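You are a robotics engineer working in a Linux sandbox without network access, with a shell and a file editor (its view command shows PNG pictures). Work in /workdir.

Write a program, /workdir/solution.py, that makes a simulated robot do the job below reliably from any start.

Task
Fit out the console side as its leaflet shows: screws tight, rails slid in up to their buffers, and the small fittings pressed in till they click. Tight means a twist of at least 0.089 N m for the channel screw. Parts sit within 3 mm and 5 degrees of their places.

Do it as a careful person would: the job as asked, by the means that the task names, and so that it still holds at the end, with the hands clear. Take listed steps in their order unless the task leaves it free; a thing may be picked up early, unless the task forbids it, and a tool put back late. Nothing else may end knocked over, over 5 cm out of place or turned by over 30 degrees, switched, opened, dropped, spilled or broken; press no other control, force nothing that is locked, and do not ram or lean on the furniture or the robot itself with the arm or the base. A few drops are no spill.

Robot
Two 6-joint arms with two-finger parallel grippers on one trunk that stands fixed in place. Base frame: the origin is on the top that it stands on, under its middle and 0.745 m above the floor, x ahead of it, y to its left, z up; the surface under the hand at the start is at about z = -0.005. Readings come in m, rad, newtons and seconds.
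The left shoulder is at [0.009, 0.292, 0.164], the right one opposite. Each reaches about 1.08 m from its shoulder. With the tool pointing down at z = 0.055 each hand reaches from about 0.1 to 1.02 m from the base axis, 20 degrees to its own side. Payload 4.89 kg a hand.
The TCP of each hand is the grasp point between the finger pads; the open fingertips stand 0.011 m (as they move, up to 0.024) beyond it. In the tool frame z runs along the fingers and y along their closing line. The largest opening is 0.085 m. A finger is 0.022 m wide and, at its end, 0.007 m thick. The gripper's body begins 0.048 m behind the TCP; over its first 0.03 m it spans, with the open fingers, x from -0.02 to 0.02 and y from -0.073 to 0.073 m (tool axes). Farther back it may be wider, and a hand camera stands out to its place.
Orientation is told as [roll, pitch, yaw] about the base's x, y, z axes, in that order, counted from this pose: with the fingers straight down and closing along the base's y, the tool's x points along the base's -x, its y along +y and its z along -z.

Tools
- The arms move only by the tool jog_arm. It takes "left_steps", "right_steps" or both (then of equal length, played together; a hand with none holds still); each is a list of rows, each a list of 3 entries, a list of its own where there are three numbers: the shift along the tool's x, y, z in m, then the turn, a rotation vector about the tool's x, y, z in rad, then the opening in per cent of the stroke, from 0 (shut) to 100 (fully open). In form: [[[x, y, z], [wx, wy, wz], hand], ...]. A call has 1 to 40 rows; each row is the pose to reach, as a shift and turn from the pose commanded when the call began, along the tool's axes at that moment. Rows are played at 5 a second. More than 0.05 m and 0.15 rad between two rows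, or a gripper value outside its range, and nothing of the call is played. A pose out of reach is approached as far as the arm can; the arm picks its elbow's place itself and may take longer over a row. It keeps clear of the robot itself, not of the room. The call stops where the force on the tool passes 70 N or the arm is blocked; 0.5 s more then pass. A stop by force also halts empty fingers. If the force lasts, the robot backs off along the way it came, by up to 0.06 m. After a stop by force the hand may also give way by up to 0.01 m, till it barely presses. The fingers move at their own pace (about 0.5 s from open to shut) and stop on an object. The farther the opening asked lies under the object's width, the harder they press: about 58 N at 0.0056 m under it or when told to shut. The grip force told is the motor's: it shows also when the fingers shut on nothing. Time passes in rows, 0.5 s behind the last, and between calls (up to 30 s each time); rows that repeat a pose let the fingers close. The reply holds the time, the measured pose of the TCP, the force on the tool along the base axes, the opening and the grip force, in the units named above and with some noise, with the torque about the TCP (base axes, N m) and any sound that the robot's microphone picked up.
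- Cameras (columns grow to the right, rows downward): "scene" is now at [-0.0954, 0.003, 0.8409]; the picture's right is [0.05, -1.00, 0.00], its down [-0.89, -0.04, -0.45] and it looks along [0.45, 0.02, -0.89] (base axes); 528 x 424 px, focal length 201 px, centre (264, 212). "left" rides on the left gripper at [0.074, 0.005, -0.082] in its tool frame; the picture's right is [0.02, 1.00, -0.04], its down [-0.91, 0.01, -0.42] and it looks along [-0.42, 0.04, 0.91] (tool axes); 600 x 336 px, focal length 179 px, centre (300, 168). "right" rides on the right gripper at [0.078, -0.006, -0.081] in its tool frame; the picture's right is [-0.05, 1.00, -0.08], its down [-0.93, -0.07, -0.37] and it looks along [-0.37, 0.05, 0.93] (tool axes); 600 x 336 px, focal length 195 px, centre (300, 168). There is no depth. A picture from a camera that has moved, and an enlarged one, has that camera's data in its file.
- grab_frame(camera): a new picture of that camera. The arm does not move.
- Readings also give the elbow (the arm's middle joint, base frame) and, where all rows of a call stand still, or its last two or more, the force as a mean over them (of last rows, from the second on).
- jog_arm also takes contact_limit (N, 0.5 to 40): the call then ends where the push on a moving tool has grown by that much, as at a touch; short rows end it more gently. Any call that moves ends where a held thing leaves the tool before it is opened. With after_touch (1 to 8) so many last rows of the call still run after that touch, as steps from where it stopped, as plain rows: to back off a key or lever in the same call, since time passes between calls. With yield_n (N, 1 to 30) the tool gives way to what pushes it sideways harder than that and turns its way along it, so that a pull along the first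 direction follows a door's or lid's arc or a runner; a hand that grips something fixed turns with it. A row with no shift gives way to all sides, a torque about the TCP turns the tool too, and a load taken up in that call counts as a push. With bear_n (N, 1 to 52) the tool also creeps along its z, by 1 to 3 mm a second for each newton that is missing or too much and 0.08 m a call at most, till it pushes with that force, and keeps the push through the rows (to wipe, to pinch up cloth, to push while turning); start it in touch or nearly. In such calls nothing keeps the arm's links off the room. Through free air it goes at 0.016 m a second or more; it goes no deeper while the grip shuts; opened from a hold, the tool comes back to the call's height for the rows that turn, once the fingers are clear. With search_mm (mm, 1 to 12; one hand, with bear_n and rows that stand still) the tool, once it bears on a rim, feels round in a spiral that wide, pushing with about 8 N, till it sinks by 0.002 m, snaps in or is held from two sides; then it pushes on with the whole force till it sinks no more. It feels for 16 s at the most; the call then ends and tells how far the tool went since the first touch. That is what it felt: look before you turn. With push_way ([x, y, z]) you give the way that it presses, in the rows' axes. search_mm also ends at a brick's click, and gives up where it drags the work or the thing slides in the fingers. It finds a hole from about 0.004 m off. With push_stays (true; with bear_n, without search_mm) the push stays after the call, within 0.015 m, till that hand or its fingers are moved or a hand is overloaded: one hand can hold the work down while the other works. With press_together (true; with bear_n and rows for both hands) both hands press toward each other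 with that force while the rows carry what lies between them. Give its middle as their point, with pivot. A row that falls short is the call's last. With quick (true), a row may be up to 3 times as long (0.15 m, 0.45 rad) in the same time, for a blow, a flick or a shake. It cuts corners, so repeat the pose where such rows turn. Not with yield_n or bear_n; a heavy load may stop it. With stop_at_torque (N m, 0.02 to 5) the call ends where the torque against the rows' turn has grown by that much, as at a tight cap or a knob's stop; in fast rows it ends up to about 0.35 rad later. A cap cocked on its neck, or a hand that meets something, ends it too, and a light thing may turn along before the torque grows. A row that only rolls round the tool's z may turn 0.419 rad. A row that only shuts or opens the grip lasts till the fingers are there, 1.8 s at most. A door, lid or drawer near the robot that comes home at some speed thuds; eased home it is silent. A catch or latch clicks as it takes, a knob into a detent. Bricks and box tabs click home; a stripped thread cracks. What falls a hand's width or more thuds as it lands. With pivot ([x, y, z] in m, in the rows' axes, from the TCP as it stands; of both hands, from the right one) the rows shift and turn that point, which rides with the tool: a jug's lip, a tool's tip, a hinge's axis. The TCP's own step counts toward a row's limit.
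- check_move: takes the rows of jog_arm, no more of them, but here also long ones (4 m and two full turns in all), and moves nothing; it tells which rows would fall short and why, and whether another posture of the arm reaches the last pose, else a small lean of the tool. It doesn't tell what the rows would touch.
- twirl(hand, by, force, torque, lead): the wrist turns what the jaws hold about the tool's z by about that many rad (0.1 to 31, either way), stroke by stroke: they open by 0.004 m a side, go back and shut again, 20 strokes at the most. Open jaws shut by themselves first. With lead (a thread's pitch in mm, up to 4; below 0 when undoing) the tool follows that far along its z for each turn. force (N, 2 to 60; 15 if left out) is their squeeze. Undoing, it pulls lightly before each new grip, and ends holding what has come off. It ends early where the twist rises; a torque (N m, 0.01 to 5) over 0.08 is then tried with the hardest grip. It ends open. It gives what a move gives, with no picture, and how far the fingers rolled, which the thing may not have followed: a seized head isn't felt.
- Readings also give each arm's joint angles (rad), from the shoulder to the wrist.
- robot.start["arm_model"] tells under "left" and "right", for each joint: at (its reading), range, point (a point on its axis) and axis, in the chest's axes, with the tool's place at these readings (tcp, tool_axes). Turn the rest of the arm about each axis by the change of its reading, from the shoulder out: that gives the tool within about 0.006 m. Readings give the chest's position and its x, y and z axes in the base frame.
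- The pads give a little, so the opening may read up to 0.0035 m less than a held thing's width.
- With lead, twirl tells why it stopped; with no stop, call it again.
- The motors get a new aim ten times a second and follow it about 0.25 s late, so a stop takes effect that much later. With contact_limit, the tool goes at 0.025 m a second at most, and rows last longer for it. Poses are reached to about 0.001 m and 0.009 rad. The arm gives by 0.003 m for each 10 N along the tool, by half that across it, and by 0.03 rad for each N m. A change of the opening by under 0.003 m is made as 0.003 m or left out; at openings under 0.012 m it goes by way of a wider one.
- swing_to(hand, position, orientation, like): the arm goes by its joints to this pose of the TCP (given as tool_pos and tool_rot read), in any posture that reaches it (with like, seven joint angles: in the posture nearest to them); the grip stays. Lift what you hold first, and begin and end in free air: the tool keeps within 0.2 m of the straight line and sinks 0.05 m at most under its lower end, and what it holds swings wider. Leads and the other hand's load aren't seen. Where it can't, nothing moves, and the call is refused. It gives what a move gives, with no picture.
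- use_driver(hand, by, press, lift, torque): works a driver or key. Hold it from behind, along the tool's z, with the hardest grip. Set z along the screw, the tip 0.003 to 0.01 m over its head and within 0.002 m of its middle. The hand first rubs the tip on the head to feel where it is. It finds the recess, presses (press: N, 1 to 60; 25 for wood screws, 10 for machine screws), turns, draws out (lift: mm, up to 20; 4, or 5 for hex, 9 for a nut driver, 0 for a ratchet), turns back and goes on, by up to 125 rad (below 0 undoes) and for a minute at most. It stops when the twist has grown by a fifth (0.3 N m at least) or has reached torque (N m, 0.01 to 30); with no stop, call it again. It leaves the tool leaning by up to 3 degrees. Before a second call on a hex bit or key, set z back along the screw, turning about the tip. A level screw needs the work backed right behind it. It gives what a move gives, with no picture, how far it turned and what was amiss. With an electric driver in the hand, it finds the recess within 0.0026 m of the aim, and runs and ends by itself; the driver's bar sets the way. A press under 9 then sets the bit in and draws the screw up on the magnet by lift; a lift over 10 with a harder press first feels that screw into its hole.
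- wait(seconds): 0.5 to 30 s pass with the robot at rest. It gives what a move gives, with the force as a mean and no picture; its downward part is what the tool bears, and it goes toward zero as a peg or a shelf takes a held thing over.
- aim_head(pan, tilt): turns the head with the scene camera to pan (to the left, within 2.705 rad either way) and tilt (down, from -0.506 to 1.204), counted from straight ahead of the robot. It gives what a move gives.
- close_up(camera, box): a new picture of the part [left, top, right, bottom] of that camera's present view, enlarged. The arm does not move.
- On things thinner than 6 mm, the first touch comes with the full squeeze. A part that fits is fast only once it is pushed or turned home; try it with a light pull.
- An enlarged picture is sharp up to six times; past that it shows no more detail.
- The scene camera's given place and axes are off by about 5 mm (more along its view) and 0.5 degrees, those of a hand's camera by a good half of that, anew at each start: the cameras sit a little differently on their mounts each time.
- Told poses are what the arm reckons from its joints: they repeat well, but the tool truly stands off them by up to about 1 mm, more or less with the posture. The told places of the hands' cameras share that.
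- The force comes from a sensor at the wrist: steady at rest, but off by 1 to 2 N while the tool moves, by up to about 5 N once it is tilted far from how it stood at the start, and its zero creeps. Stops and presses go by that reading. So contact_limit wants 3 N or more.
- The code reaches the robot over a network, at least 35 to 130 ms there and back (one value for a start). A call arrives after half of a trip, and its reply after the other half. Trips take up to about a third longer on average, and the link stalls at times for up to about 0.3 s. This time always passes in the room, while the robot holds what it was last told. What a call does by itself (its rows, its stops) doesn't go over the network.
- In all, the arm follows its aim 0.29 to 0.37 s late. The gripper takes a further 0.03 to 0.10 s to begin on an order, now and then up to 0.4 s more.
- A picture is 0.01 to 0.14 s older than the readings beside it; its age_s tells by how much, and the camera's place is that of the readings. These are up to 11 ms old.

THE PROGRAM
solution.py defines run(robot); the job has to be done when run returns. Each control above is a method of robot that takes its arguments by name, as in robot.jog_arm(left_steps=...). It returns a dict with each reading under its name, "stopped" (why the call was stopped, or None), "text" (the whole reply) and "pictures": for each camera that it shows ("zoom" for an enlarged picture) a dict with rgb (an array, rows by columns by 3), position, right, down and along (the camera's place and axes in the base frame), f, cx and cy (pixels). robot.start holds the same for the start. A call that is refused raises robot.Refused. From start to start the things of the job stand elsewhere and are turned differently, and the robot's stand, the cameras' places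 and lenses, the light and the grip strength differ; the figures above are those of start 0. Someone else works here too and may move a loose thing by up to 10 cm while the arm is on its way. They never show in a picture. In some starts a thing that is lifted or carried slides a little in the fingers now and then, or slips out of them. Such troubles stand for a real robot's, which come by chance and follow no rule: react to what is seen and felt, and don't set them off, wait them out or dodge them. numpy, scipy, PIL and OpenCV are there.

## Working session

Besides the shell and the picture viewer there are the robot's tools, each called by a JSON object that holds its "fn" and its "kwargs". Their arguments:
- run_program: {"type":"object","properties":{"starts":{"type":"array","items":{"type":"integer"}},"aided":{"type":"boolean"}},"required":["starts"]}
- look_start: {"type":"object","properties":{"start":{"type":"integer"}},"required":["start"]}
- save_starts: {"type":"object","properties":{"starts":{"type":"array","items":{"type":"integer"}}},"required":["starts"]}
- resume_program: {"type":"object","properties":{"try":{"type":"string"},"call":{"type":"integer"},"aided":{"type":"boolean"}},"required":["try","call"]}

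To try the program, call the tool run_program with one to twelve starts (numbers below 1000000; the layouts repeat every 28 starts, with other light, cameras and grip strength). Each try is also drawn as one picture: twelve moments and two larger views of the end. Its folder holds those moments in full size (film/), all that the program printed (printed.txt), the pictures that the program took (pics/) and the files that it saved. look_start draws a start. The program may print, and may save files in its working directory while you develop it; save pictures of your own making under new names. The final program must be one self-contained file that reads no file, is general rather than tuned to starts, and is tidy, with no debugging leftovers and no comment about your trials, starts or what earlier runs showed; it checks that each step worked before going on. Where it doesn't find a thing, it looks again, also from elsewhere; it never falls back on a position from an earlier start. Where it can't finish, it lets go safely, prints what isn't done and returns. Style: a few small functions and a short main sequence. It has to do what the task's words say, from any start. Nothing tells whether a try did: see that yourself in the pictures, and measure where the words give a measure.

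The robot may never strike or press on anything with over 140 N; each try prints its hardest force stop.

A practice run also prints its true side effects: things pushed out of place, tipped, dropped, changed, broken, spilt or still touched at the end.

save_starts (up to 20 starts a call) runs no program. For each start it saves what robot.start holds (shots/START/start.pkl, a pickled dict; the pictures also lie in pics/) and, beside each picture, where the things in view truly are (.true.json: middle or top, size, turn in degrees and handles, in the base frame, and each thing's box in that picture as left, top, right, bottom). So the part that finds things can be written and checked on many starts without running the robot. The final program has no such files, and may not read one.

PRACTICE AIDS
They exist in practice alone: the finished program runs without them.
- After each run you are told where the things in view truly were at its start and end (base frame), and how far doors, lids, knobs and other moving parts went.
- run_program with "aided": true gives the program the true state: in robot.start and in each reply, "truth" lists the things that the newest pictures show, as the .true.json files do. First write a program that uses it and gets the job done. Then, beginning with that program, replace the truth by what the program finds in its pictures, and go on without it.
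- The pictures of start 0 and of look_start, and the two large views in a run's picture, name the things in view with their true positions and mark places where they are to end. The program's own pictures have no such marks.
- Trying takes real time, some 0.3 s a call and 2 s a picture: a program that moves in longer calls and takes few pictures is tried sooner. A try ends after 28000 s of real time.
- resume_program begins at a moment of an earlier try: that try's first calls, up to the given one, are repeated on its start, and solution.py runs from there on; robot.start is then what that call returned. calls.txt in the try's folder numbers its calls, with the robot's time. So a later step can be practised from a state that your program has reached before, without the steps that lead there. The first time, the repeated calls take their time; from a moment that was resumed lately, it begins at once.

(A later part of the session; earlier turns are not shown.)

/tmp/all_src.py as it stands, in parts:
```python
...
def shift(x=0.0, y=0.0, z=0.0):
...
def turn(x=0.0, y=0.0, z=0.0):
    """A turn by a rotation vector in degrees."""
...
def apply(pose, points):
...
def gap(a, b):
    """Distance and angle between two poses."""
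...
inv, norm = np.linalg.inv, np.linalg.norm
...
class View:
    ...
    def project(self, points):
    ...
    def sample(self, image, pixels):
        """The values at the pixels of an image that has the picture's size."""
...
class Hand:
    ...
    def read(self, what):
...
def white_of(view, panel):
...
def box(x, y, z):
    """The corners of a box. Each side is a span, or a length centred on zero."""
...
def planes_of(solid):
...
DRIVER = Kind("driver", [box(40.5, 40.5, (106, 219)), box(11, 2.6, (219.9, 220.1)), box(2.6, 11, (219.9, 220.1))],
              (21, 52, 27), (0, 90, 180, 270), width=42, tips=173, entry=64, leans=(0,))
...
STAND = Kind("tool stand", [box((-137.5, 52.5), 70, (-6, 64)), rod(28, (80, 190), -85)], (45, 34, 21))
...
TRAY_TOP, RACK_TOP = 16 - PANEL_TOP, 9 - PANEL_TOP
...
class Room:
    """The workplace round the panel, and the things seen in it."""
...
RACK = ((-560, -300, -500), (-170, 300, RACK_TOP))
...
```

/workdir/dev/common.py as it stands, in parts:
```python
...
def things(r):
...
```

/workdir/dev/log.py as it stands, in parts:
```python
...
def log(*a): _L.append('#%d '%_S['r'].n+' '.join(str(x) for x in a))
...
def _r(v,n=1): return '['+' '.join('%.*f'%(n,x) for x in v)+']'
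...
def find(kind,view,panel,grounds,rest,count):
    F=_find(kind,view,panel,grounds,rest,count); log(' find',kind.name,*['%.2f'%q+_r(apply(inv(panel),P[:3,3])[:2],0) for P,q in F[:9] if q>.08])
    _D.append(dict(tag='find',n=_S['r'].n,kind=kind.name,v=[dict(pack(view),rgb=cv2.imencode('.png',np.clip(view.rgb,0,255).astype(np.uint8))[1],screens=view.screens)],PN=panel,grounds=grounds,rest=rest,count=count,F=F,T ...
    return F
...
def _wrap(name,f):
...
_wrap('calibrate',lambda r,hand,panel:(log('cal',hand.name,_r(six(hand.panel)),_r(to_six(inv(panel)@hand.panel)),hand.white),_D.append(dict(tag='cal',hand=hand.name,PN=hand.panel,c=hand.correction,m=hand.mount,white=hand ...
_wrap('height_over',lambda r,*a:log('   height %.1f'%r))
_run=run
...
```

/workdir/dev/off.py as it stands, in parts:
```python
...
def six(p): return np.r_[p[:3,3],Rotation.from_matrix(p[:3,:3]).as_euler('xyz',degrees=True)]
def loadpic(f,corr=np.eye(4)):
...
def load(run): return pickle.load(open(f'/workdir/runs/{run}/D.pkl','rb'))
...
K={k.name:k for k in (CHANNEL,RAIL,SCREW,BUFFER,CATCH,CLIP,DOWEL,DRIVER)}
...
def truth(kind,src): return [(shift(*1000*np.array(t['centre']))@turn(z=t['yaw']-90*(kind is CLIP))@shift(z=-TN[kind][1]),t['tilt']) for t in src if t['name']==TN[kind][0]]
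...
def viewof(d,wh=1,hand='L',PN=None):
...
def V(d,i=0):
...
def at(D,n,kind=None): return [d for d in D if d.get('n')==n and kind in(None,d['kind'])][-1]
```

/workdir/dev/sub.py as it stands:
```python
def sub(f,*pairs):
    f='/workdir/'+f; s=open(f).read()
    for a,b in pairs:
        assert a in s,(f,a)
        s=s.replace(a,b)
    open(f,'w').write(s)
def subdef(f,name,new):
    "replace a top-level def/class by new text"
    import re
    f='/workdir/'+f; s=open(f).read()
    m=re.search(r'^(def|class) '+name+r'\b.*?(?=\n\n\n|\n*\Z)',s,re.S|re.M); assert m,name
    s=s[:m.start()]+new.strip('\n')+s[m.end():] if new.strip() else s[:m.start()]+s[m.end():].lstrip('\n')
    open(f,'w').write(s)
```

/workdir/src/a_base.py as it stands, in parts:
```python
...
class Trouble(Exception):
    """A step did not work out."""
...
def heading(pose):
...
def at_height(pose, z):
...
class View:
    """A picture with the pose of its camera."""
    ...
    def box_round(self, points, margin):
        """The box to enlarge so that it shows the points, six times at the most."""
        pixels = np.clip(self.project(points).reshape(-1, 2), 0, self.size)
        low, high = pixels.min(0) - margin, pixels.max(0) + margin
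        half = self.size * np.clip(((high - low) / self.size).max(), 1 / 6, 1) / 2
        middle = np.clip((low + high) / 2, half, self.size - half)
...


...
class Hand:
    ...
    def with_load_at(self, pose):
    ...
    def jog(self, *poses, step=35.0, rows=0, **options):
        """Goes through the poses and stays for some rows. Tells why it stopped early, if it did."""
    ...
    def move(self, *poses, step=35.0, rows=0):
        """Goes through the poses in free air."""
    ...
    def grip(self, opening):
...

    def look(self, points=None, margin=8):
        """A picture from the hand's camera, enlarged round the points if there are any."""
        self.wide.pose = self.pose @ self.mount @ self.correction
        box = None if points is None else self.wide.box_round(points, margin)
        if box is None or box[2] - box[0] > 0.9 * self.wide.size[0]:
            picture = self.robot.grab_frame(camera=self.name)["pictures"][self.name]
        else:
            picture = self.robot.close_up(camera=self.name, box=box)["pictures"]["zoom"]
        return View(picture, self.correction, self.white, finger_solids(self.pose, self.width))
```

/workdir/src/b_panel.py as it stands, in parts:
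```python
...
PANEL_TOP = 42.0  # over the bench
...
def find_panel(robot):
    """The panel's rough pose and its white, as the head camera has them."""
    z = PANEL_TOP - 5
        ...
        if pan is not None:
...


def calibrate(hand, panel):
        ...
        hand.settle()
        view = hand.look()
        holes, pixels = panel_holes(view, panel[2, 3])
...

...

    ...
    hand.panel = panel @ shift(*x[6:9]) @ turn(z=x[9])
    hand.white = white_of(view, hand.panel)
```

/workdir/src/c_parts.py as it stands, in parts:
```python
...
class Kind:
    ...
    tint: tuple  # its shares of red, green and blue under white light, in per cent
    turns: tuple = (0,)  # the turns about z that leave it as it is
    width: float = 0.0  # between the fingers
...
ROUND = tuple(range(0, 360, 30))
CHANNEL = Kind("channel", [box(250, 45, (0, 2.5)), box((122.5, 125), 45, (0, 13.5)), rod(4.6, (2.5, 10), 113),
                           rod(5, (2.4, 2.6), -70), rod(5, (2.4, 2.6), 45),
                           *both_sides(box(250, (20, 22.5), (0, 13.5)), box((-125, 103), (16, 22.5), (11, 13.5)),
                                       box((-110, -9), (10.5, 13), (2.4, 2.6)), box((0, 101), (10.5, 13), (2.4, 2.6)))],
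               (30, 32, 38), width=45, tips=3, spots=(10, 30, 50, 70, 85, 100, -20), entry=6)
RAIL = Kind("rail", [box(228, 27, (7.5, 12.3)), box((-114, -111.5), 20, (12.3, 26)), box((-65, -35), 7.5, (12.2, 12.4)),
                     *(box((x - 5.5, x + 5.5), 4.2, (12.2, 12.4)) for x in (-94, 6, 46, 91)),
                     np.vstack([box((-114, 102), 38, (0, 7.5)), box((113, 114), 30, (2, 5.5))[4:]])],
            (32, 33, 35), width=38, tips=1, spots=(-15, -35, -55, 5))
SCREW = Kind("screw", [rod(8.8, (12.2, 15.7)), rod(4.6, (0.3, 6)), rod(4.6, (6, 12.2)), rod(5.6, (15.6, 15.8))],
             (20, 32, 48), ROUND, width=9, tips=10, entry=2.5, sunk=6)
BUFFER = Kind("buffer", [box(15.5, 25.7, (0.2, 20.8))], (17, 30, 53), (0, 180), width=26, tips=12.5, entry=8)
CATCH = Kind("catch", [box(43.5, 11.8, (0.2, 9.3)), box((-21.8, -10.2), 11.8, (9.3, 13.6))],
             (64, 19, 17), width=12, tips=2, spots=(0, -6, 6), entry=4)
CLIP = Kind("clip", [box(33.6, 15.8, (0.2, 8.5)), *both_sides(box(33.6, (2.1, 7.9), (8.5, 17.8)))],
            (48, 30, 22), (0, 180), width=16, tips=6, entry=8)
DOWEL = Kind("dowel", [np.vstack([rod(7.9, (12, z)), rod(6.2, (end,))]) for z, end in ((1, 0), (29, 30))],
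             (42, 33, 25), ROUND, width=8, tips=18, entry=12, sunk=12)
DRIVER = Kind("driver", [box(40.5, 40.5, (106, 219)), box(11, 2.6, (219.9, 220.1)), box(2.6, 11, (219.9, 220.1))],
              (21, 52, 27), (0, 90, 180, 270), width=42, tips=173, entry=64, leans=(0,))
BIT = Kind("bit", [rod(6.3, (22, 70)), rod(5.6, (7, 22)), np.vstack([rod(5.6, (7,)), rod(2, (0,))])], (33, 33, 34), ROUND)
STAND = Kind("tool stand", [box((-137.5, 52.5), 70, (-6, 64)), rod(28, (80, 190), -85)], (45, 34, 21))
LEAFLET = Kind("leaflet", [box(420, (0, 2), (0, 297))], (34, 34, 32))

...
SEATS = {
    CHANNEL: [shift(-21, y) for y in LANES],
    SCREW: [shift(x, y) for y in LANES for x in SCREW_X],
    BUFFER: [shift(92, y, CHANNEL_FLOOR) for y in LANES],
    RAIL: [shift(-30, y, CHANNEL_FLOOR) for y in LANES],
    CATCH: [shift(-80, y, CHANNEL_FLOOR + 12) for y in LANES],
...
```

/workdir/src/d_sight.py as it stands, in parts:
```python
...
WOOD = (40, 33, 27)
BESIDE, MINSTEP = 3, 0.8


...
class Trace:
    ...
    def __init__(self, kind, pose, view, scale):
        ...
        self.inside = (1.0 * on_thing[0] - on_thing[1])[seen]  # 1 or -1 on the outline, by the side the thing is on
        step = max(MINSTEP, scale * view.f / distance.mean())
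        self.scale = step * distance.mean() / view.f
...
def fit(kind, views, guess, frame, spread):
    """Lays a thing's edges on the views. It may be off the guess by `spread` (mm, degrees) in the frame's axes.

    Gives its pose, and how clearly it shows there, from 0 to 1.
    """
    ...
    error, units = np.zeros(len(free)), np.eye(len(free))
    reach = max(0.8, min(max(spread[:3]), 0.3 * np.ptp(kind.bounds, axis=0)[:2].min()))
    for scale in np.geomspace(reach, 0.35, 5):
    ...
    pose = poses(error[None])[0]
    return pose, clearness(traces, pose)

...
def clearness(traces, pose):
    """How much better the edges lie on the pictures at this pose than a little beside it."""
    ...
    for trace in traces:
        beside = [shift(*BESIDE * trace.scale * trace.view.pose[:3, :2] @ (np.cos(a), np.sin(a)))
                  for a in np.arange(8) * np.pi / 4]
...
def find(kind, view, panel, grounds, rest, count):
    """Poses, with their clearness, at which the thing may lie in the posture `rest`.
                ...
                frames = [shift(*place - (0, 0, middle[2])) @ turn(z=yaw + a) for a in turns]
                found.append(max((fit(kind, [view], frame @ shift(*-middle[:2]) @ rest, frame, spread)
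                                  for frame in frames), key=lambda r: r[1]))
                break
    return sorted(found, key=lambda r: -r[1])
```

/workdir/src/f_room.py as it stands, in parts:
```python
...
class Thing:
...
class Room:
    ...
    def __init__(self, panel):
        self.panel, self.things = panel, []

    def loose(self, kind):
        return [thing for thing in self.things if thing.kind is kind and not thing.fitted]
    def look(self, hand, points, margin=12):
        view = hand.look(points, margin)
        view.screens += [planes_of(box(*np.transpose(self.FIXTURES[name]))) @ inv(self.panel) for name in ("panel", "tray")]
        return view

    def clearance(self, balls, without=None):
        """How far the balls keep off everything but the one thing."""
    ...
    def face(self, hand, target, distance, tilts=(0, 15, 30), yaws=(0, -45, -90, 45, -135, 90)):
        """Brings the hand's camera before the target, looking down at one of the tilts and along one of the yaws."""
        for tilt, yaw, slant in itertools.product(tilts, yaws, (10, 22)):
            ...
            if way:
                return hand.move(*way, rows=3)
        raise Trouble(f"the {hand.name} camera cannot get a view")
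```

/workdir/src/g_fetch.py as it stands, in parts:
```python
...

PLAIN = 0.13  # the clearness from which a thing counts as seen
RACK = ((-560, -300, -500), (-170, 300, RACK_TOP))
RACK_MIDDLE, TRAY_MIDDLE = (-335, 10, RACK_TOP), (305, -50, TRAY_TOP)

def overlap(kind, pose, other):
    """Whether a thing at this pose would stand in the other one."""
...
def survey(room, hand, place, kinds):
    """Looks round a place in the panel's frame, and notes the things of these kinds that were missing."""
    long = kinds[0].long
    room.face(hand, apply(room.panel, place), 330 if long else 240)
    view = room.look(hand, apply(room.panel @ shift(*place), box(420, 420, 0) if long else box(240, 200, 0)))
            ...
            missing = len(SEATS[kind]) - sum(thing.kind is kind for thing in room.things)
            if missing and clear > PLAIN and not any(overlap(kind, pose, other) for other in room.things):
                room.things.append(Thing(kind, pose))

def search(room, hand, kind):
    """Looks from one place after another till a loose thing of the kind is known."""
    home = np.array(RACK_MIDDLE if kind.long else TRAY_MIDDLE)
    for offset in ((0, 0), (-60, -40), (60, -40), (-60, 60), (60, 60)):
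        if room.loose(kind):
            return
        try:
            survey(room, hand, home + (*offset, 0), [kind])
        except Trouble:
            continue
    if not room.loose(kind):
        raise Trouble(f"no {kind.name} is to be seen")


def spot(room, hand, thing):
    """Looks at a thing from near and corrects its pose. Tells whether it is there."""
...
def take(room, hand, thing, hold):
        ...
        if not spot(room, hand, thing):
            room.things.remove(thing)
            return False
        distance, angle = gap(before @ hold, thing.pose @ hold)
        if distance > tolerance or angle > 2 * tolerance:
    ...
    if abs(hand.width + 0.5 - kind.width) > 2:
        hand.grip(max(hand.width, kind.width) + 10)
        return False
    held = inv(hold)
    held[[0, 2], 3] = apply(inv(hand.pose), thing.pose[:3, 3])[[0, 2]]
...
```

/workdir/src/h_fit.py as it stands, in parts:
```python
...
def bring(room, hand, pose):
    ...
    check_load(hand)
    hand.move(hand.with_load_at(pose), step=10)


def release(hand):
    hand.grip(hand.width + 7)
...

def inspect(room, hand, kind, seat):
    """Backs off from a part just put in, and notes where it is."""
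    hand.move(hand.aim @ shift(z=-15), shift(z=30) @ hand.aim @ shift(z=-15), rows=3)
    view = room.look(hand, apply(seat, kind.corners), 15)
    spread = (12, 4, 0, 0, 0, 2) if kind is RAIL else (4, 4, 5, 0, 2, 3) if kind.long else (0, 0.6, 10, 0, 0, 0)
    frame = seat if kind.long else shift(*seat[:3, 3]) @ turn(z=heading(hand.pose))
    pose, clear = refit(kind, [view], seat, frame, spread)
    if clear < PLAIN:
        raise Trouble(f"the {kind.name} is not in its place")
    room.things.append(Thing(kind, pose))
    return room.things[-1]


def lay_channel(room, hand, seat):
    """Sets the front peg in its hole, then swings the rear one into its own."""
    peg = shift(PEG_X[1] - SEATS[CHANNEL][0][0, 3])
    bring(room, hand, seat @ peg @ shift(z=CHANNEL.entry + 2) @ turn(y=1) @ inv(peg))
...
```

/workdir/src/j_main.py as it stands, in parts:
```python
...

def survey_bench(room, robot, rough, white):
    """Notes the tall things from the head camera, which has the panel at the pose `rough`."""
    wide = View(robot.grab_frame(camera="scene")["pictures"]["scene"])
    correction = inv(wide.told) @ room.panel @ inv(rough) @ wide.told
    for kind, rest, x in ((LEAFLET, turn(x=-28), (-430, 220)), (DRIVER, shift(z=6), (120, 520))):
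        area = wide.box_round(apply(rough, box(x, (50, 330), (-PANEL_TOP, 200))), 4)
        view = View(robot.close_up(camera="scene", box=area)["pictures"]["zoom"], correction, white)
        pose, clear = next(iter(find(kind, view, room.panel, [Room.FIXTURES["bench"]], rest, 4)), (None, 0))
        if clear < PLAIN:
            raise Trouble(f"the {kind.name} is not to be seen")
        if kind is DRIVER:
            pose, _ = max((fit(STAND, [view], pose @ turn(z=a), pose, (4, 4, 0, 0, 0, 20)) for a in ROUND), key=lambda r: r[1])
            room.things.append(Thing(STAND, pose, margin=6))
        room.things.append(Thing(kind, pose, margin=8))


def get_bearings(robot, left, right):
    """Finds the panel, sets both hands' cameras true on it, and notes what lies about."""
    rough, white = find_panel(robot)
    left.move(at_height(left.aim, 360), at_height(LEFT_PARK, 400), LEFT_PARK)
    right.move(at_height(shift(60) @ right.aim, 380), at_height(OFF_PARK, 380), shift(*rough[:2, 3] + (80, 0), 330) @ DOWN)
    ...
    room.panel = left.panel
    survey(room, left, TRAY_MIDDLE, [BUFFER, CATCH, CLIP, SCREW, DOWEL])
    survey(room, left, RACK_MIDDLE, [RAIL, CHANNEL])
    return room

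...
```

```bash
cd /workdir && python3 - <<'E'
exec(open('/workdir/dev/sub.py').read())
sub('src/d_sight.py',('max(MINSTEP,','max(1.0,'),('\nBESIDE, MINSTEP = 3, 0.8',''),('*BESIDE *','*6 *'),
('return pose, clearness(traces, pose)','return pose, clearness(traces, pose) / kind.plain'),
('and how clearly it shows there, from 0 to 1.','and how clearly it shows there: about 1 where it is in plain view.'))
sub('src/c_parts.py',('    turns: tuple = (0,)','    plain: float  # the clearness of its edges in plain view\n    turns: tuple = (0,)'),
('(30, 32, 38),','(30, 32, 38), 0.3,'),('(32, 33, 35),','(32, 33, 35), 0.45,'),('(20, 32, 48),','(20, 32, 48), 0.33,'),('(17, 30, 53),','(17, 30, 53), 0.9,'),
('(64, 19, 17),','(64, 19, 17), 0.9,'),('(48, 30, 22),','(48, 30, 22), 0.7,'),('(42, 33, 25),','(42, 33, 25), 0.38,'),('(21, 52, 27),','(21, 52, 27), 0.5,'),
('(33, 33, 34),','(33, 33, 34), 0.4,'),('(45, 34, 21)','(45, 34, 21), 0.4'),('(34, 34, 32)','(36, 34, 30), 0.4'))
E
cat > /tmp/w.py <<'E'
exec(open('/workdir/dev/off.py').read())
def leaf(v,PN):
    t=time.time(); F=sorted([fit(LEAFLET,[v],f@turn(x=-28),f,(60,40,0,0,0,8)) for f in [PN@shift(x,y,-42) for x in(-200,-100,0) for y in (160,230)]],key=lambda r:-r[1])
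    print(' leaflet',*['%.2f%s'%(q,six(inv(PN)@P)[[0,1]].round()) for P,q in F],'%.1fs'%(time.time()-t))
def show(k,F,tr):
    out=[]
    for Q,q in F:
        e=min([gap(Q,p) for p in tr],default=(99,99))
        if q>.28 or e[0]<5: out.append('%.2f%s'%(q,'(%.0f%s)'%(e[0],'F' if k.turns!=ROUND and min(abs(e[1]-a) for a in k.turns)>5 else '') if e[0]<15 else ''))
    print(' ',k.name,' '.join(out[:14]))
for r in ('024_start1','024_start12','024_start4'):
    print(r); D=load(r); c=[d for d in D if d['tag']=='cal'][0]; PN=c['PN']; wh=white_of(loadpic(f'/workdir/runs/{r}/pics/002_zoom.png'),c['P0'])
    v=viewof([d for d in D if d['tag']=='scene_leaf'][0],wh); v.pose=PN@inv(c['P0'])@v.pose; leaf(v,PN)
    for tag,kinds in(('overz_rack',(CHANNEL,RAIL)),('overz_tray',(SCREW,BUFFER,CATCH,CLIP,DOWEL))):
        d=[d for d in D if d['tag']==tag][0]; v=viewof(d,wh,PN=PN); T=sum([x.get('T',[]) for x in D[:14]],[])
        for k in kinds:
            tr=[p for p,_ in truth(k,T)] if k is not DOWEL else [PN@shift(u,-115,-38) for u in range(215,420,40)]
            show(k,find(k,v,PN,[RACK if k.long else Room.FIXTURES['tray']],shift(z=-k.sunk),5*len(SEATS[k])),tr)
D=load('026_start10'); print('026'); T=sum([x.get('T',[]) for x in D],[]); leaf(V(at(D,31)),at(D,31)['PN'])
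for d in D:
    if d['tag']=='find' and d['n'] in (60,63):
        v=V(d); v.rgb*=np.float32([1.01/.99,1.02/.97,.97/1.04]); k=K[d['kind']]; PN=d['PN']
        tr=[p for p,_ in truth(k,T)] if k is not DOWEL else [PN@shift(u,-115,-38) for u in range(215,420,40)]
        show(k,find(k,v,PN,[RACK if k.long else Room.FIXTURES['tray']],d['rest'],d['count']),tr)
        if k in (CLIP,DOWEL): c=v.sample(cv2.GaussianBlur(v.rgb,(0,0),1.5),v.project(apply(tr[0],[[0,5*(k is CLIP),k.bounds[1][2]-2]])))[0]; print(100*c/c.sum())
E
python3 /tmp/w.py
```

```text
024_start1
 leaflet 0.62[-216.  178.] 0.56[-127.  186.] 0.56[-260.  173.] 0.56[-136.  185.] 0.56[-59. 192.] 0.21[-23. 194.] 0.5s
  channel 1.42(1) 1.19(1) 0.58 0.49
  rail 1.43(1) 1.27(1) 0.33
  screw 2.15(1) 2.03(1) 1.87(1) 1.57(1) 0.98 0.93 0.93 0.87 0.85 0.78 0.66 0.60 0.40
  buffer 1.22(1) 1.20(1) 1.20(1) 0.77(2)
  catch 0.86(1) 0.78(1)
  clip 0.98(1) 0.96(1) 0.93(1)
  dowel 1.06 0.97 0.85(1) 0.85(1) 0.82 0.81 0.80 0.79(1) 0.79 0.74(0) 0.70 0.69(1) 0.66(15) 0.58
024_start12
 leaflet 1.18[-112.  192.] 0.90[-184.  189.] 0.76[-56. 195.] 0.73[-30. 196.] 0.71[-19. 197.] 0.46[-197.  150.] 0.5s
  channel 1.24(1) 1.22(1) 0.66 0.39 0.33
  rail 1.35(0) 1.23(1) 0.37 0.36 0.35
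  screw 1.92(1) 1.82(1) 1.69(1) 1.40(1) 0.88 0.87 0.83 0.83 0.78 0.76 0.60 0.58 0.56 0.35
  buffer 0.96(1) 0.89(1)
  catch 0.72(0) 0.67(1)
  clip 0.78(1) 0.72(1)
  dowel 1.17(0) 1.05(1) 0.94 0.85(1) 0.84(1) 0.62(1) 0.61(1) 0.60 0.56(1) 0.53 0.47 0.46 0.44 0.44
024_start4
 leaflet 1.03[-90. 216.] 0.89[-199.  226.] 0.72[-112.  218.] 0.60[-84. 168.] 0.44[-87. 208.] 0.29[-10. 204.] 0.5s
  channel 1.49(1) 1.30(0) 0.65 0.45 0.37
  rail 1.21(1) 1.13(2) 0.31
  screw 2.10(0) 2.00(0) 1.78(1) 1.50(0) 1.02 0.96 0.91 0.91 0.86 0.71 0.71 0.59 0.54 0.49
  buffer 1.16(1) 0.99(1)
  catch 0.68(0) 0.64(0)
  clip 0.87(1) 0.85(0)
  dowel 0.97 0.93 0.92 0.84(1) 0.83 0.82(1) 0.82(1) 0.82(1) 0.79(1) 0.72(0) 0.72(1) 0.60 0.44 0.41
026
 leaflet 0.72[-133.  200.] 0.71[-134.  200.] 0.66[-80. 209.] 0.64[-25. 207.] 0.55[  3. 207.] 0.51[-229.  215.] 0.5s
  buffer 0.82(1) 0.61(2)
  catch 0.64(2) 0.63(1)
  clip 0.45(1) 0.42(1)
[46.61 29.97 23.42]
  screw 1.57(1) 1.51(1) 1.45(2) 1.37(1) 1.08 0.92 0.90 0.81 0.80 0.73 0.70 0.51 0.43 0.42
  dowel 0.82(1) 0.78(0) 0.77(2) 0.76(2) 0.62(0) 0.59 0.41 0.38 0.38 0.38 0.37 0.37 0.36 0.35
[43.16 33.21 23.63]
  rail 1.10(1) 0.52(4) 0.28
  channel 1.09(1) 0.52
```

```bash
cd /workdir && python3 - <<'E'
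exec(open('/workdir/dev/sub.py').read())
sub('src/d_sight.py',('0.3 * np.ptp(kind.bounds, axis=0)[:2].min()','0.3 * np.median(np.ptp(kind.bounds, axis=0)), 30'))
sub('src/a_base.py',('''        box = None if points is None else self.wide.box_round(points, margin)
        if box is None or box[2] - box[0] > 0.9 * self.wide.size[0]:
            picture = self.robot.grab_frame(camera=self.name)["pictures"][self.name]
        else:
            picture = self.robot.close_up(camera=self.name, box=box)["pictures"]["zoom"]
''','''        picture = self.robot.close_up(camera=self.name, box=self.wide.box_round(points, margin))["pictures"]["zoom"]
'''),('''def look(self, points=None, margin=8):
        """A picture from the hand's camera, enlarged round the points if there are any."""''','''def look(self, points, margin):
        """A picture from the hand's camera, enlarged round the points."""'''),
('1 / 6, 1) / 2','1 / 6, 0.98) / 2'))
sub('src/b_panel.py',('view = hand.look()','view = View(hand.robot.grab_frame(camera=hand.name)["pictures"][hand.name])'),
('''
    hand.white = white_of(view, hand.panel)''',''),
("its white, as the head camera has them.","its white in enlarged pictures, from the head camera."))
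sub('src/f_room.py',('''        self.panel, self.things = panel, []
''','''        self.panel, self.things = panel, []
        self.dismissed = []  # things that were not there at a closer look
'''),
('''        view.screens += [planes_of(box(*np.transpose(self.FIXTURES[name]))) @ inv(self.panel) for name in ("panel", "tray")]
''','''        view.screens += [planes_of(box(*np.transpose(self.FIXTURES[name]))) @ inv(self.panel) for name in ("panel", "tray")]
        view.screens += [planes_of(box(*np.transpose(solid))) @ inv(thing.pose) for thing in self.things
                         if thing.fitted and thing.kind is CHANNEL for solid in CHANNEL.boxes]
'''),
('''    def look(self''','''    def dismiss(self, thing):
        self.things.remove(thing)
        self.dismissed.append(thing)

    def look(self'''))
sub('src/g_fetch.py',('PLAIN = 0.13  # the clearness from which a thing counts as seen','PLAIN, FAINT = 0.5, 0.38  # the clearness from which a thing counts as seen, from near and from afar'),
('RACK_MIDDLE, TRAY_MIDDLE = (-335, 10, RACK_TOP), (305, -50, TRAY_TOP)','''RACK_PLACES = [(-335, -60), (-335, 90), (-380, 10), (-290, -120), (-290, 150)]
TRAY_PLACES = [(305, -60), (240, -20), (360, -90), (250, -110)]'''),
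('''    long = kinds[0].long
''','''    long, place = kinds[0].long, (*place, TRAY_TOP)
'''),
('''            if missing and clear > PLAIN and not any(overlap(kind, pose, other) for other in room.things):''',
'''            known = (any(overlap(kind, pose, other) for other in room.things)
                     or any(other.kind is kind and gap(other.pose, pose)[0] < 5 for other in room.dismissed))
            if missing and clear > FAINT and not known:'''),
('''            room.things.remove(thing)
            return False
        distance''','''            room.dismiss(thing)
            return False
        distance'''),
('''        hand.grip(max(hand.width, kind.width) + 10)
''','''        hand.grip(max(hand.width, kind.width) + 10)
        room.dismiss(thing)
'''))
subdef('src/g_fetch.py','search','''
def search(room, hand, kind):
    """Looks from one place after another till a loose thing of the kind is known."""
    for _ in range(2):
        for place in RACK_PLACES if kind.long else TRAY_PLACES:
            if room.loose(kind):
                return
            try:
                survey(room, hand, place, [kind])
            except Trouble:
                continue
        room.dismissed.clear()
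    if not room.loose(kind):
        raise Trouble(f"no {kind.name} is to be seen")
''')
sub('src/h_fit.py',('''    hand.move(hand.with_load_at(pose), step=10)


def release''','''    if hand.jog(hand.with_load_at(pose), contact_limit=10, step=4):
        raise Trouble(f"the {hand.load.kind.name} meets something on its way")


def release'''))
subdef('src/h_fit.py','inspect','''
def inspect(room, hand, kind, seat):
    """Backs off from a part just put in, and notes where it is."""
    hand.move(hand.aim @ shift(z=-15), shift(z=30) @ hand.aim @ shift(z=-15), rows=3)
    spread = (12, 4, 0, 0, 0, 2) if kind is RAIL else (4, 4, 5, 0, 2, 3) if kind.long else (0, 0.6, 10, 0, 0, 0)
    for yaws in (None, (-45, 0, -90), (45, -135, 90)):
        if yaws:
            room.face(hand, seat[:3, 3], 200, (30, 20, 40), yaws)
        view = room.look(hand, apply(seat, kind.corners), 15)
        frame = seat if kind.long else shift(*seat[:3, 3]) @ turn(z=heading(hand.pose))
        pose, clear = refit(kind, [view], seat, frame, spread)
        if clear > PLAIN:
            room.things.append(Thing(kind, pose))
            return room.things[-1]
    raise Trouble(f"the {kind.name} is not in its place")
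''')
subdef('src/j_main.py','survey_bench','''
def survey_bench(room, robot, rough, white):
    """Notes the tall things from the head camera, which has the panel at the pose `rough`."""
    wide = View(robot.grab_frame(camera="scene")["pictures"]["scene"])

    def look(x):
        area = wide.box_round(apply(rough, box(x, (50, 330), (-PANEL_TOP, 200))), 4)
        correction = inv(wide.told) @ room.panel @ inv(rough) @ wide.told
        return View(robot.close_up(camera="scene", box=area)["pictures"]["zoom"], correction, white)

    view = look((-430, 220))
    feet = [room.panel @ shift(x, y, -PANEL_TOP) for x in (-200, -100, 0) for y in (160, 230)]
    leaflet = clearest(fit(LEAFLET, [view], foot @ turn(x=-28), foot, (60, 40, 0, 0, 0, 8)) for foot in feet)
    view = look((120, 520))
    driver = clearest(find(DRIVER, view, room.panel, [Room.FIXTURES["bench"]], shift(z=6), 4))
    if min(leaflet[1], driver[1]) < FAINT:
        raise Trouble("the leaflet or the driver is not to be seen")
    stand = clearest(fit(STAND, [view], driver[0] @ turn(z=a), driver[0], (4, 4, 0, 0, 0, 20)) for a in ROUND)
    room.things += [Thing(kind, pose, margin=8) for kind, (pose, _) in ((LEAFLET, leaflet), (STAND, stand), (DRIVER, stand))]
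''')
sub('src/j_main.py',('''    survey(room, left, TRAY_MIDDLE, [BUFFER, CATCH, CLIP, SCREW, DOWEL])
    survey(room, left, RACK_MIDDLE, [RAIL, CHANNEL])
''','''    survey(room, left, TRAY_PLACES[0], [BUFFER, CATCH, CLIP, SCREW, DOWEL])
    for place in RACK_PLACES[:2]:
        survey(room, left, place, [RAIL, CHANNEL])
'''),('''    left.move(at_height(left.aim''','''    left.white = right.white = white
    left.move(at_height(left.aim'''))
subdef('src/d_sight.py','refit','''
def clearest(results):
    return max(results, key=lambda result: result[1], default=(None, 0.0))


def refit(kind, views, guess, frame, spread):
    """The clearer of a close fit and a wide one."""
    return clearest(fit(kind, views, guess, frame, share * np.array(spread)) for share in (0.2, 1))
''')
sub('src/d_sight.py',('''                found.append(max((fit(kind, [view], frame @ shift(*-middle[:2]) @ rest, frame, spread)
                                  for frame in frames), key=lambda r: r[1]))''','''                found.append(clearest(fit(kind, [view], f @ shift(*-middle[:2]) @ rest, f, spread) for f in frames))'''))
sub('dev/log.py',("if q>.08","if q>.3"),("_wrap('height_over'","_wrap('survey_bench',lambda r,room,*a:log('bench',*[t.kind.name+_r(six(t.pose)[[0,1,5]],0) for t in room.things]))\n_wrap('height_over'"))
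E
python3 /tmp/w.py | grep leaflet
```

```text
 leaflet 1.09[-168.  183.] 1.08[-167.  182.] 1.08[-167.  182.] 1.05[-167.  182.] 0.47[-35. 194.] 0.47[-36. 194.] 0.7s
 leaflet 1.21[-113.  192.] 1.21[-113.  192.] 1.21[-113.  192.] 1.21[-113.  192.] 1.20[-112.  192.] 1.19[-113.  192.] 0.6s
 leaflet 1.04[-90. 216.] 1.04[-90. 216.] 1.04[-90. 216.] 1.03[-90. 216.] 1.03[-90. 216.] 1.02[-91. 216.] 0.6s
 leaflet 0.97[-133.  211.] 0.96[-134.  211.] 0.56[-130.  205.] 0.56[-131.  203.] 0.55[-131.  205.] 0.55[-130.  205.] 0.7s
```

```bash
cd /workdir && python3 - <<'E'
exec(open('/workdir/dev/sub.py').read())
subdef('src/g_fetch.py','survey','''
def survey(room, hand, places, kinds):
    """Looks round some places in the panel's frame, and notes the things of these kinds that were missing."""
    long, views = kinds[0].long, []
    for place in places:
        middle = room.panel @ shift(*place, TRAY_TOP)
        if room.face(hand, middle[:3, 3], 330 if long else 240):
            views.append(room.look(hand, apply(middle, box(420, 420, 0) if long else box(240, 200, 0))))
    grounds = [RACK] if long else [Room.FIXTURES[name] for name in ("panel", "tray", "bench")]
    for kind in kinds:
        rest, count = shift(z=-kind.sunk), len(SEATS[kind])
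        found = [result for view in views for result in find(kind, view, room.panel, grounds, rest, 5 * count)]
        for pose, clear in sorted(found, key=lambda result: -result[1]):
            known = (any(overlap(kind, pose, other) for other in room.things)
                     or any(other.kind is kind and gap(other.pose, pose)[0] < 5 for other in room.dismissed))
            if clear > FAINT and not known and sum(thing.kind is kind for thing in room.things) < count:
                room.things.append(Thing(kind, pose))
''')
sub('src/g_fetch.py',('''            try:
                survey(room, hand, place, [kind])
            except Trouble:
                continue
''','''            survey(room, hand, [place], [kind])
'''))
sub('src/d_sight.py',('return sorted(found, key=lambda r: -r[1])','return found'))
sub('src/f_room.py',('''                return hand.move(*way, rows=3)
        raise Trouble(f"the {hand.name} camera cannot get a view")''','''                hand.move(*way, rows=3)
                return True
        return False'''),('''"""Brings the hand's camera before the target, looking down at one of the tilts and along one of the yaws."""''','''"""Brings the hand's camera before the target at one of the tilts and yaws. Tells whether it could."""'''))
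sub('src/j_main.py',('''TRAY_PLACES[0], [''','''TRAY_PLACES[:1], ['''),('''    for place in RACK_PLACES[:2]:
        survey(room, left, place, [RAIL, CHANNEL])''','''    survey(room, left, RACK_PLACES[:2], [RAIL, CHANNEL])'''))
sub('dev/log.py',('for P,q in F[:9]','for P,q in sorted(F,key=lambda r:-r[1])[:9]'))
E
./build.sh dev/log.py
```

```text
(no output)
```

{"fn": "run_program", "kwargs": {"starts": [10,1], "aided": true}}

```text
start 10: the program ran to its end; ended at 257 s after 200 calls; force stops 0; side effects: none; picture: runs/027_start10/film.png
truly, at the start (base frame, m): runner channel middle [0.223, 0.373, 0.012], turned -102.0 degrees; runner rail middle [0.395, 0.355, 0.021], turned -90.0 degrees; runner channel middle [0.328, 0.355, 0.012], turned -95.0 degrees; runner rail middle [0.503, 0.328, 0.017], turned -95.0 degrees; runner buffer middle [0.286, -0.196, 0.025], turned -95.0 degrees; release catch middle [0.312, -0.239, 0.02], turned -96.0 degrees; panel clip middle [0.262, -0.295, 0.02], turned -6.0 degrees; runner buffer middle [0.267, -0.246, 0.025], turned -90.0 degrees; release catch middle [0.303, -0.329, 0.02], turned -96.0 degrees; panel clip middle [0.256, -0.359, 0.02], turned -6.0 degrees; electric cross screwdriver middle [0.453, -0.353, 0.158], turned -117.0 degrees; way bar (green end pushed in: it drives in; red: o middle [0.449, -0.351, 0.107], slid to 0.005 (shut -0.005, open 0.005); console side leaflet middle [0.623, 0.132, 0.131], turned -98.0 degrees; cross screwdriver middle [0.493, -0.279, 0.1], turned -117.0 degrees; electric cross screwdriver shaft middle [0.454, -0.353, 0.054], turned to 0.1 degrees (shut 0.0, open 360.0); tool block middle [0.474, -0.315, 0.034], turned -117.0 degrees
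truly, at the end (base frame, m): runner channel middle [0.365, 0.048, 0.045], turned -96.0 degrees; runner rail middle [0.395, 0.355, 0.021], turned -90.0 degrees; runner channel middle [0.276, 0.057, 0.045], turned -96.0 degrees; runner rail middle [0.503, 0.328, 0.017], turned -95.0 degrees; runner buffer middle [0.286, -0.196, 0.025], turned -95.0 degrees; release catch middle [0.312, -0.239, 0.02], turned -96.0 degrees; panel clip middle [0.262, -0.295, 0.02], turned -6.0 degrees; runner buffer middle [0.267, -0.246, 0.025], turned -90.0 degrees; release catch middle [0.303, -0.329, 0.02], turned -96.0 degrees; panel clip middle [0.256, -0.359, 0.02], turned -6.0 degrees; channel screw middle [0.372, 0.117, 0.048], turned -111.0 degrees; console side middle [0.318, 0.031, 0.032], turned -96.0 degrees; console side leaflet middle [0.623, 0.132, 0.131], turned -98.0 degrees
truly, parts that move: way bar (green end pushed in: it drives in; red: o slides from -5 (shut) to 5 (open) mm: 5 at the start, 5 to 5 on the way, 5 at the end; electric cross screwdriver shaft turns from 0 (shut) to 360 (open) degrees: 0.1 at the start, 0.1 to 0.1 on the way, 0.1 at the end
#191 TROUBLE there is no way to take the screw
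#193 TROUBLE there is no way to take the screw
#195 TROUBLE there is no way to take the screw
#197 TROUBLE there is no way to take the screw
Stopped: there is no way to take the screw. Not done: the fitting of each screw, buffer, rail, catch, clip, dowel.
calls 200

start 1: the program ran to its end; ended at 934 s after 646 calls; force stops 0; side effects: none; picture: runs/027_start1/film.png
truly, at the start (base frame, m): runner channel middle [0.182, 0.4, 0.003], turned -87.0 degrees; runner rail middle [0.348, 0.404, 0.012], turned -99.0 degrees; runner channel middle [0.274, 0.405, 0.003], turned -94.0 degrees; runner rail middle [0.426, 0.404, 0.012], turned -85.0 degrees; runner buffer middle [0.281, -0.175, 0.017], turned -84.0 degrees; release catch middle [0.321, -0.199, 0.011], turned -91.0 degrees; panel clip middle [0.276, -0.258, 0.011], turned -1.0 degrees; runner buffer middle [0.266, -0.215, 0.017], turned -86.0 degrees; release catch middle [0.319, -0.289, 0.011], turned -91.0 degrees; panel clip middle [0.274, -0.323, 0.011], turned -1.0 degrees; electric cross screwdriver middle [0.509, -0.27, 0.149], turned -129.0 degrees; way bar (green end pushed in: it drives in; red: o middle [0.505, -0.267, 0.099], slid to 0.005 (shut -0.005, open 0.005); cross screwdriver middle [0.562, -0.205, 0.091], turned -129.0 degrees; electric cross screwdriver shaft middle [0.51, -0.27, 0.046], turned to 0.1 degrees (shut 0.0, open 360.0); tool block middle [0.537, -0.237, 0.025], turned -129.0 degrees; console side middle [0.307, 0.072, 0.023], turned -91.0 degrees
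truly, at the end (base frame, m): runner channel middle [0.352, 0.092, 0.036], turned -91.0 degrees; runner rail middle [0.261, 0.103, 0.048], turned -91.0 degrees; runner channel middle [0.262, 0.094, 0.036], turned -91.0 degrees; runner rail middle [0.352, 0.101, 0.048], turned -91.0 degrees; runner buffer middle [0.259, -0.019, 0.046], turned -91.0 degrees; release catch middle [0.262, 0.153, 0.052], turned -91.0 degrees; panel clip middle [0.259, -0.058, 0.038], turned 89.0 degrees; runner buffer middle [0.35, -0.021, 0.046], turned -91.0 degrees; release catch middle [0.353, 0.151, 0.052], turned -91.0 degrees; panel clip middle [0.349, -0.06, 0.038], turned 89.0 degrees; channel screw middle [0.263, 0.164, 0.031], turned -147.0 degrees; fluted dowel middle [0.417, 0.167, 0.036], turned 19.0 degrees; console side leaflet middle [0.582, 0.241, 0.123], turned -87.0 degrees; console side middle [0.306, 0.072, 0.023], turned -91.0 degrees; cross screwdriver middle [0.561, -0.212, 0.091], turned -129.0 degrees
truly, parts that move: way bar (green end pushed in: it drives in; red: o slides from -5 (shut) to 5 (open) mm: 5 at the start, 5 to 5 on the way, 5 at the end; electric cross screwdriver shaft turns from 0 (shut) to 360 (open) degrees: 0.1 at the start, -10926.8 to 0.1 on the way, -10926.8 at the end
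#130 TROUBLE the channel's pegs are not in their holes
#513 not taken dowel w18.0 False
#545 TROUBLE the dowel does not click in
#578 TROUBLE the dowel does not click in
#586 not taken dowel w18.0 True
#601 TROUBLE the dowel meets something on its way
#612 not taken dowel w18.4 True
#643 TROUBLE the dowel does not click in
Stopped: the dowel does not click in. Not done: the fitting of each dowel.
calls 646
```

```bash
cd /workdir; cat > dev/lg.sh <<'E'
#!/bin/bash
# lg.sh run from to [grep -v pattern]
awk -v a=$2 -v b=$3 '{n=substr($1,2)+0} n>=a&&n<=b' /workdir/runs/$1/log.txt | grep -v -E "cont=10 $|${4:-zzzz}" | sed -e 's/stopped in row [0-9]* (left hand): //; s/-0\.0/0/g; s/\b0\.0\b/0/g; s/   */ /' | cut -c1-${W:-190}
E
chmod +x dev/lg.sh; dev/lg.sh 027_start1 30 70; dev/lg.sh 027_start1 115 131 spot;  dev/lg.sh 027_start1 220 475 'spot [bcrs]|height'
```

```text
#32 find driver 1.04[338 211] 1.04[338 211] 1.03[338 212]
#32 bench leaflet[499 235 -86] tool stand[511 -272 -128] driver[511 -272 -128]
#57 cal left [306.6 71.2 32.7 0 0 -91.3] [0.3 0.4 0.4 0 0 -0.1] [1.02 1.01 0.97]
#60 find buffer 1.00[287 -33] 0.81[247 -19]
#60 find catch 0.80[271 21] 0.77[360 21]
#60 find clip 0.80[395 -23] 0.66[330 -23]
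#60 find screw 1.93[290 -71] 1.86[240 -71] 1.83[340 -71] 1.82[390 -71] 1.16[205 -130] 1.08[293 -42] 0.98[283 -43] 0.97[237 -8] 0.97[291 -21]
#60 find dowel 0.93[161 -142] 0.93[161 -143] 0.90[299 -27] 0.89[335 -113] 0.83[375 -114] 0.81[414 -115] 0.72[298 -31] 0.72[230 -25] 0.69[295 -113]
#66 find rail 1.41[-334 34] 1.13[-336 112] 0.34[-339 -44]
#66 find rail 1.51[-334 34] 1.42[-335 112] 0.31[-340 -42]
#66 find channel 1.39[-333 -40] 1.37[-326 -132] 0.62[-330 120] 0.61[-330 27]
#66 find channel 1.35[-333 -39] 0.70[-330 30] 0.57[-330 108]
#121 check_load channel 0.59 [-5.6 0 -5.6 0 -3.5 0] true[5.2 0.4 6.0 0.2]t1
#123 jog l [-21.0 -45.0 1.9] F [2 1 1] w44.9 cont=5 
#123 height 0.7
#130 inspect channel 1.14 [6.0 0.4 4.3 0 -0.3 -0.2] true[0.3 -0.4 1.2 0.5]t0
#130 !! TROUBLE the channel's pegs are not in their holes
#222 check_load screw 0.92 [0.5 0 0.4 0 -2.3 0] true[0 -0.3 0]t3
#224 jog l [24.1 -45.4 -0.5] F [0 -0 0] w8.8 cont=5 touch
#227 inspect screw 0.85 [0 -0.5 0.1 0 0 0] true[0.3 0.5 -0.8]t0
#228 PLAN screw at [340 -71 -32 0 0 15] hold [0 0 34 0 0 0] seat [-91 45 0]
#240 check_load screw 0.90 [0.6 0 -0.4 0 -2.3 0] true[-1.0 -0.3 0.3]t4
#242 jog l [-91.2 44.6 -0.8] F [-1 -1 1] w8.8 cont=5 touch
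#245 inspect screw 0.69 [0 -0.6 -0.9 0 0 0] true[-0.8 -0.1 0.2]t0
#246 PLAN screw at [390 -71 -32 0 0 15] hold [0 0 34 0 0 0] seat [24 45 0]
#258 check_load screw 0.88 [0.8 0 0 0 -3.2 0] true[-0.1 0.7 0.2]t3
#260 jog l [23.7 44.7 -0.8] F [-1 0 1] w8.8 cont=5 touch
#263 inspect screw 0.84 [0 -0.4 -0.4 0 0 0] true[0.3 0.4 -0.4]t0
#267 PLAN driver at [339 212 -36 0 0 53] hold [0 0 195 0 0 0] seat [-0 -0 90]
#270 spot driver 0.92 [-0.8 0 0 0 0 -1.2] true[-2.1 0.5 -0.4 -89.6]t0
#272 spot driver 0.85 [0.3 -0.1 0 0 0 -0.2] true[-2.4 0.6 -0.4 -89.4]t0
#279 check_bit bit 1.06 [-1.4 0 0.2 0 -0.4 0] 
#281 driver heard: click | turned: 0 | stopped: the twist has grown [0.05, 08, 0.08]
#285 check_bit bit 1.27 [-0.3 0 2.4 0 1.7 0] 
#287 driver heard: click | turned: 0 | stopped: the twist has grown [0.04, 04, 0.08]
#291 check_bit bit 1.05 [0.4 0 -1.8 0 -2.0 0] 
#293 driver heard: click | turned: 0 | stopped: the twist has grown [0, 0.03, 0.08]
#297 check_bit bit 1.29 [-0.2 0 -0.3 0 -0.2 0] 
#299 driver heard: click | turned: 0 | stopped: the twist has grown [0.05, 0.11, 0.05]
#303 jog r [338.5 211.0 17.8] F [0 1 -4] w42.0 cont=6 stopped in row 9 (right hand): touch
#304 jog r [343.7 208.7 -35.8] F [2 -4 6] w42.0 bear=8 sear=8 the right tool went since the first touch: [0057, 0001, 0.0001]
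#310 PLAN buffer at [247 -19 -26 0 0 8] hold [0 0 36 0 0 0] seat [92 -45 0]
#323 check_load buffer 0.79 [-0.6 0 0 0 2.2 0] true[0.2 0.3 -0.2 0.5]t0
#325 jog l [92.5 -45.2 3.7] F [-1 -0 0] w26.0 cont=5 touch
#326 jog l [92.4 -45.5 2.5] F [-7 3 20] w26.0 bear=20 heard: snap
#330 inspect buffer 1.06 [0 -0.4 0.9 0 0 0] true[0.3 -0.1 -0.7 0.3]t0
#331 PLAN buffer at [287 -33 -26 0 0 6] hold [0 0 36 0 0 0] seat [92 45 0]
#343 check_load buffer 0.77 [-0.4 0 0.5 0 1.4 0] true[-0.4 -0.8 -0.4 0.1]t0
#345 jog l [92.2 45.5 3.4] F [-1 -2 1] w26.0 cont=5 touch
#346 jog l [92.1 45.2 2.3] F [-5 3 20] w26.0 bear=20 heard: snap
#350 inspect buffer 1.06 [0 0.2 0.9 0 0 0] true[0.3 -0.8 -0.6 0.3]t0
#351 PLAN rail at [-334 34 -33 0 0 -7] hold [-15 0 23 0 0 0] seat [-30 -45 0]
#363 check_load rail 1.19 [0.3 0 -0.3 0 -0.2 0] true[-0.3 -0.8 0.1 0.5]t1
#372 jog l [-154.4 -44.9 28.1] F [-2 3 0] w0.0 cont=10 touch
#375 inspect rail 0.76 [0.1 -0.6 0 0 0 -0.2] true[0.2 0.3 -0.2 0.5]t0
#376 PLAN rail at [-335 112 -33 0 0 6] hold [-15 0 23 0 0 0] seat [-30 45 0]
#388 check_load rail 1.17 [0.1 0 -0.4 0 -0.2 0] true[0.2 -0.2 0.3 0]t0
#397 jog l [-154.7 45.0 27.8] F [-0 2 -0] w0.0 cont=10 touch
#400 inspect rail 0.77 [0.2 0.3 0 0 0 0] true[0 -0.6 -0.2 0.3]t0
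#401 PLAN catch at [271 21 -26 0 0 0] hold [0 0 26 0 0 0] seat [-80 -45 -0]
#414 check_load catch 1.00 [-0.5 0 -0.2 0 3.6 0] true[-0.5 0.1 0.4 0.2]t0
#416 jog l [-80.0 -46.4 15.7] F [-1 -1 0] w12.1 cont=5 touch
#417 jog l [-79.4 -45.3 14.4] F [-2 0 19] w12.1 bear=20 heard: snap
#421 inspect catch 1.05 [0 0 -0.4 0 0 0] true[0.1 0 0.2 0.5]t0
#422 PLAN catch at [360 21 -26 0 0 0] hold [0 0 26 0 0 0] seat [-80 45 -0]
#434 check_load catch 1.03 [-0.3 0 -0.4 0 3.2 0] true[-1.3 0.2 0.5 0.2]t0
#436 jog l [-79.6 45.6 15.6] F [-1 -1 1] w12.1 cont=5 touch
#437 jog l [-79.5 46.0 15.3] F [-6 1 20] w12.1 bear=20 
#441 inspect catch 1.14 [0 0.7 0.1 0 0 0] true[-1.0 -0.4 0.7 0.3]t0
#445 jog l [-75.7 45.3 48.8] F [-1 0 1] w0.0 cont=8 touch
#446 jog l [-75.2 45.5 47.9] F [-4 3 24] w0.0 bear=25 
#447 jog l [-75.5 45.1 47.0] F [-10 3 39] w0.0 bear=40 heard: snap
#450 inspect catch 1.15 [0 0.4 -1.7 0 0 0] true[-1.0 -0.1 1.4 0.3]t0
#451 PLAN clip at [330 -23 -26 0 0 -0] hold [0 0 30 0 0 0] seat [131 -45 90]
#463 check_load clip 1.23 [-0.5 0 0.3 0 2.5 0] true[-0.2 0.6 -0.2 0.2]t0
#465 jog l [131.2 -44.6 6.6] F [-0 -1 0] w16.0 cont=5 touch
#466 jog l [131.2 -45.3 1.0] F [-0 -1 2] w16.0 bear=10 sear=3 the left tool went since the first touch: [0013, 0001, 0.0002] | it sank and bears again, or is held from two sides; the command
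#467 jog l [131.3 -44.9 0.7] F [-3 4 19] w16.0 bear=20 
#471 inspect clip 1.24 [0 0.1 1.0 0 0 0] true[-0.7 0.6 0.2 0.3]t0
#475 jog l [131.2 -45.0 43.3] F [-2 -0 1] w0.0 cont=8 touch
```

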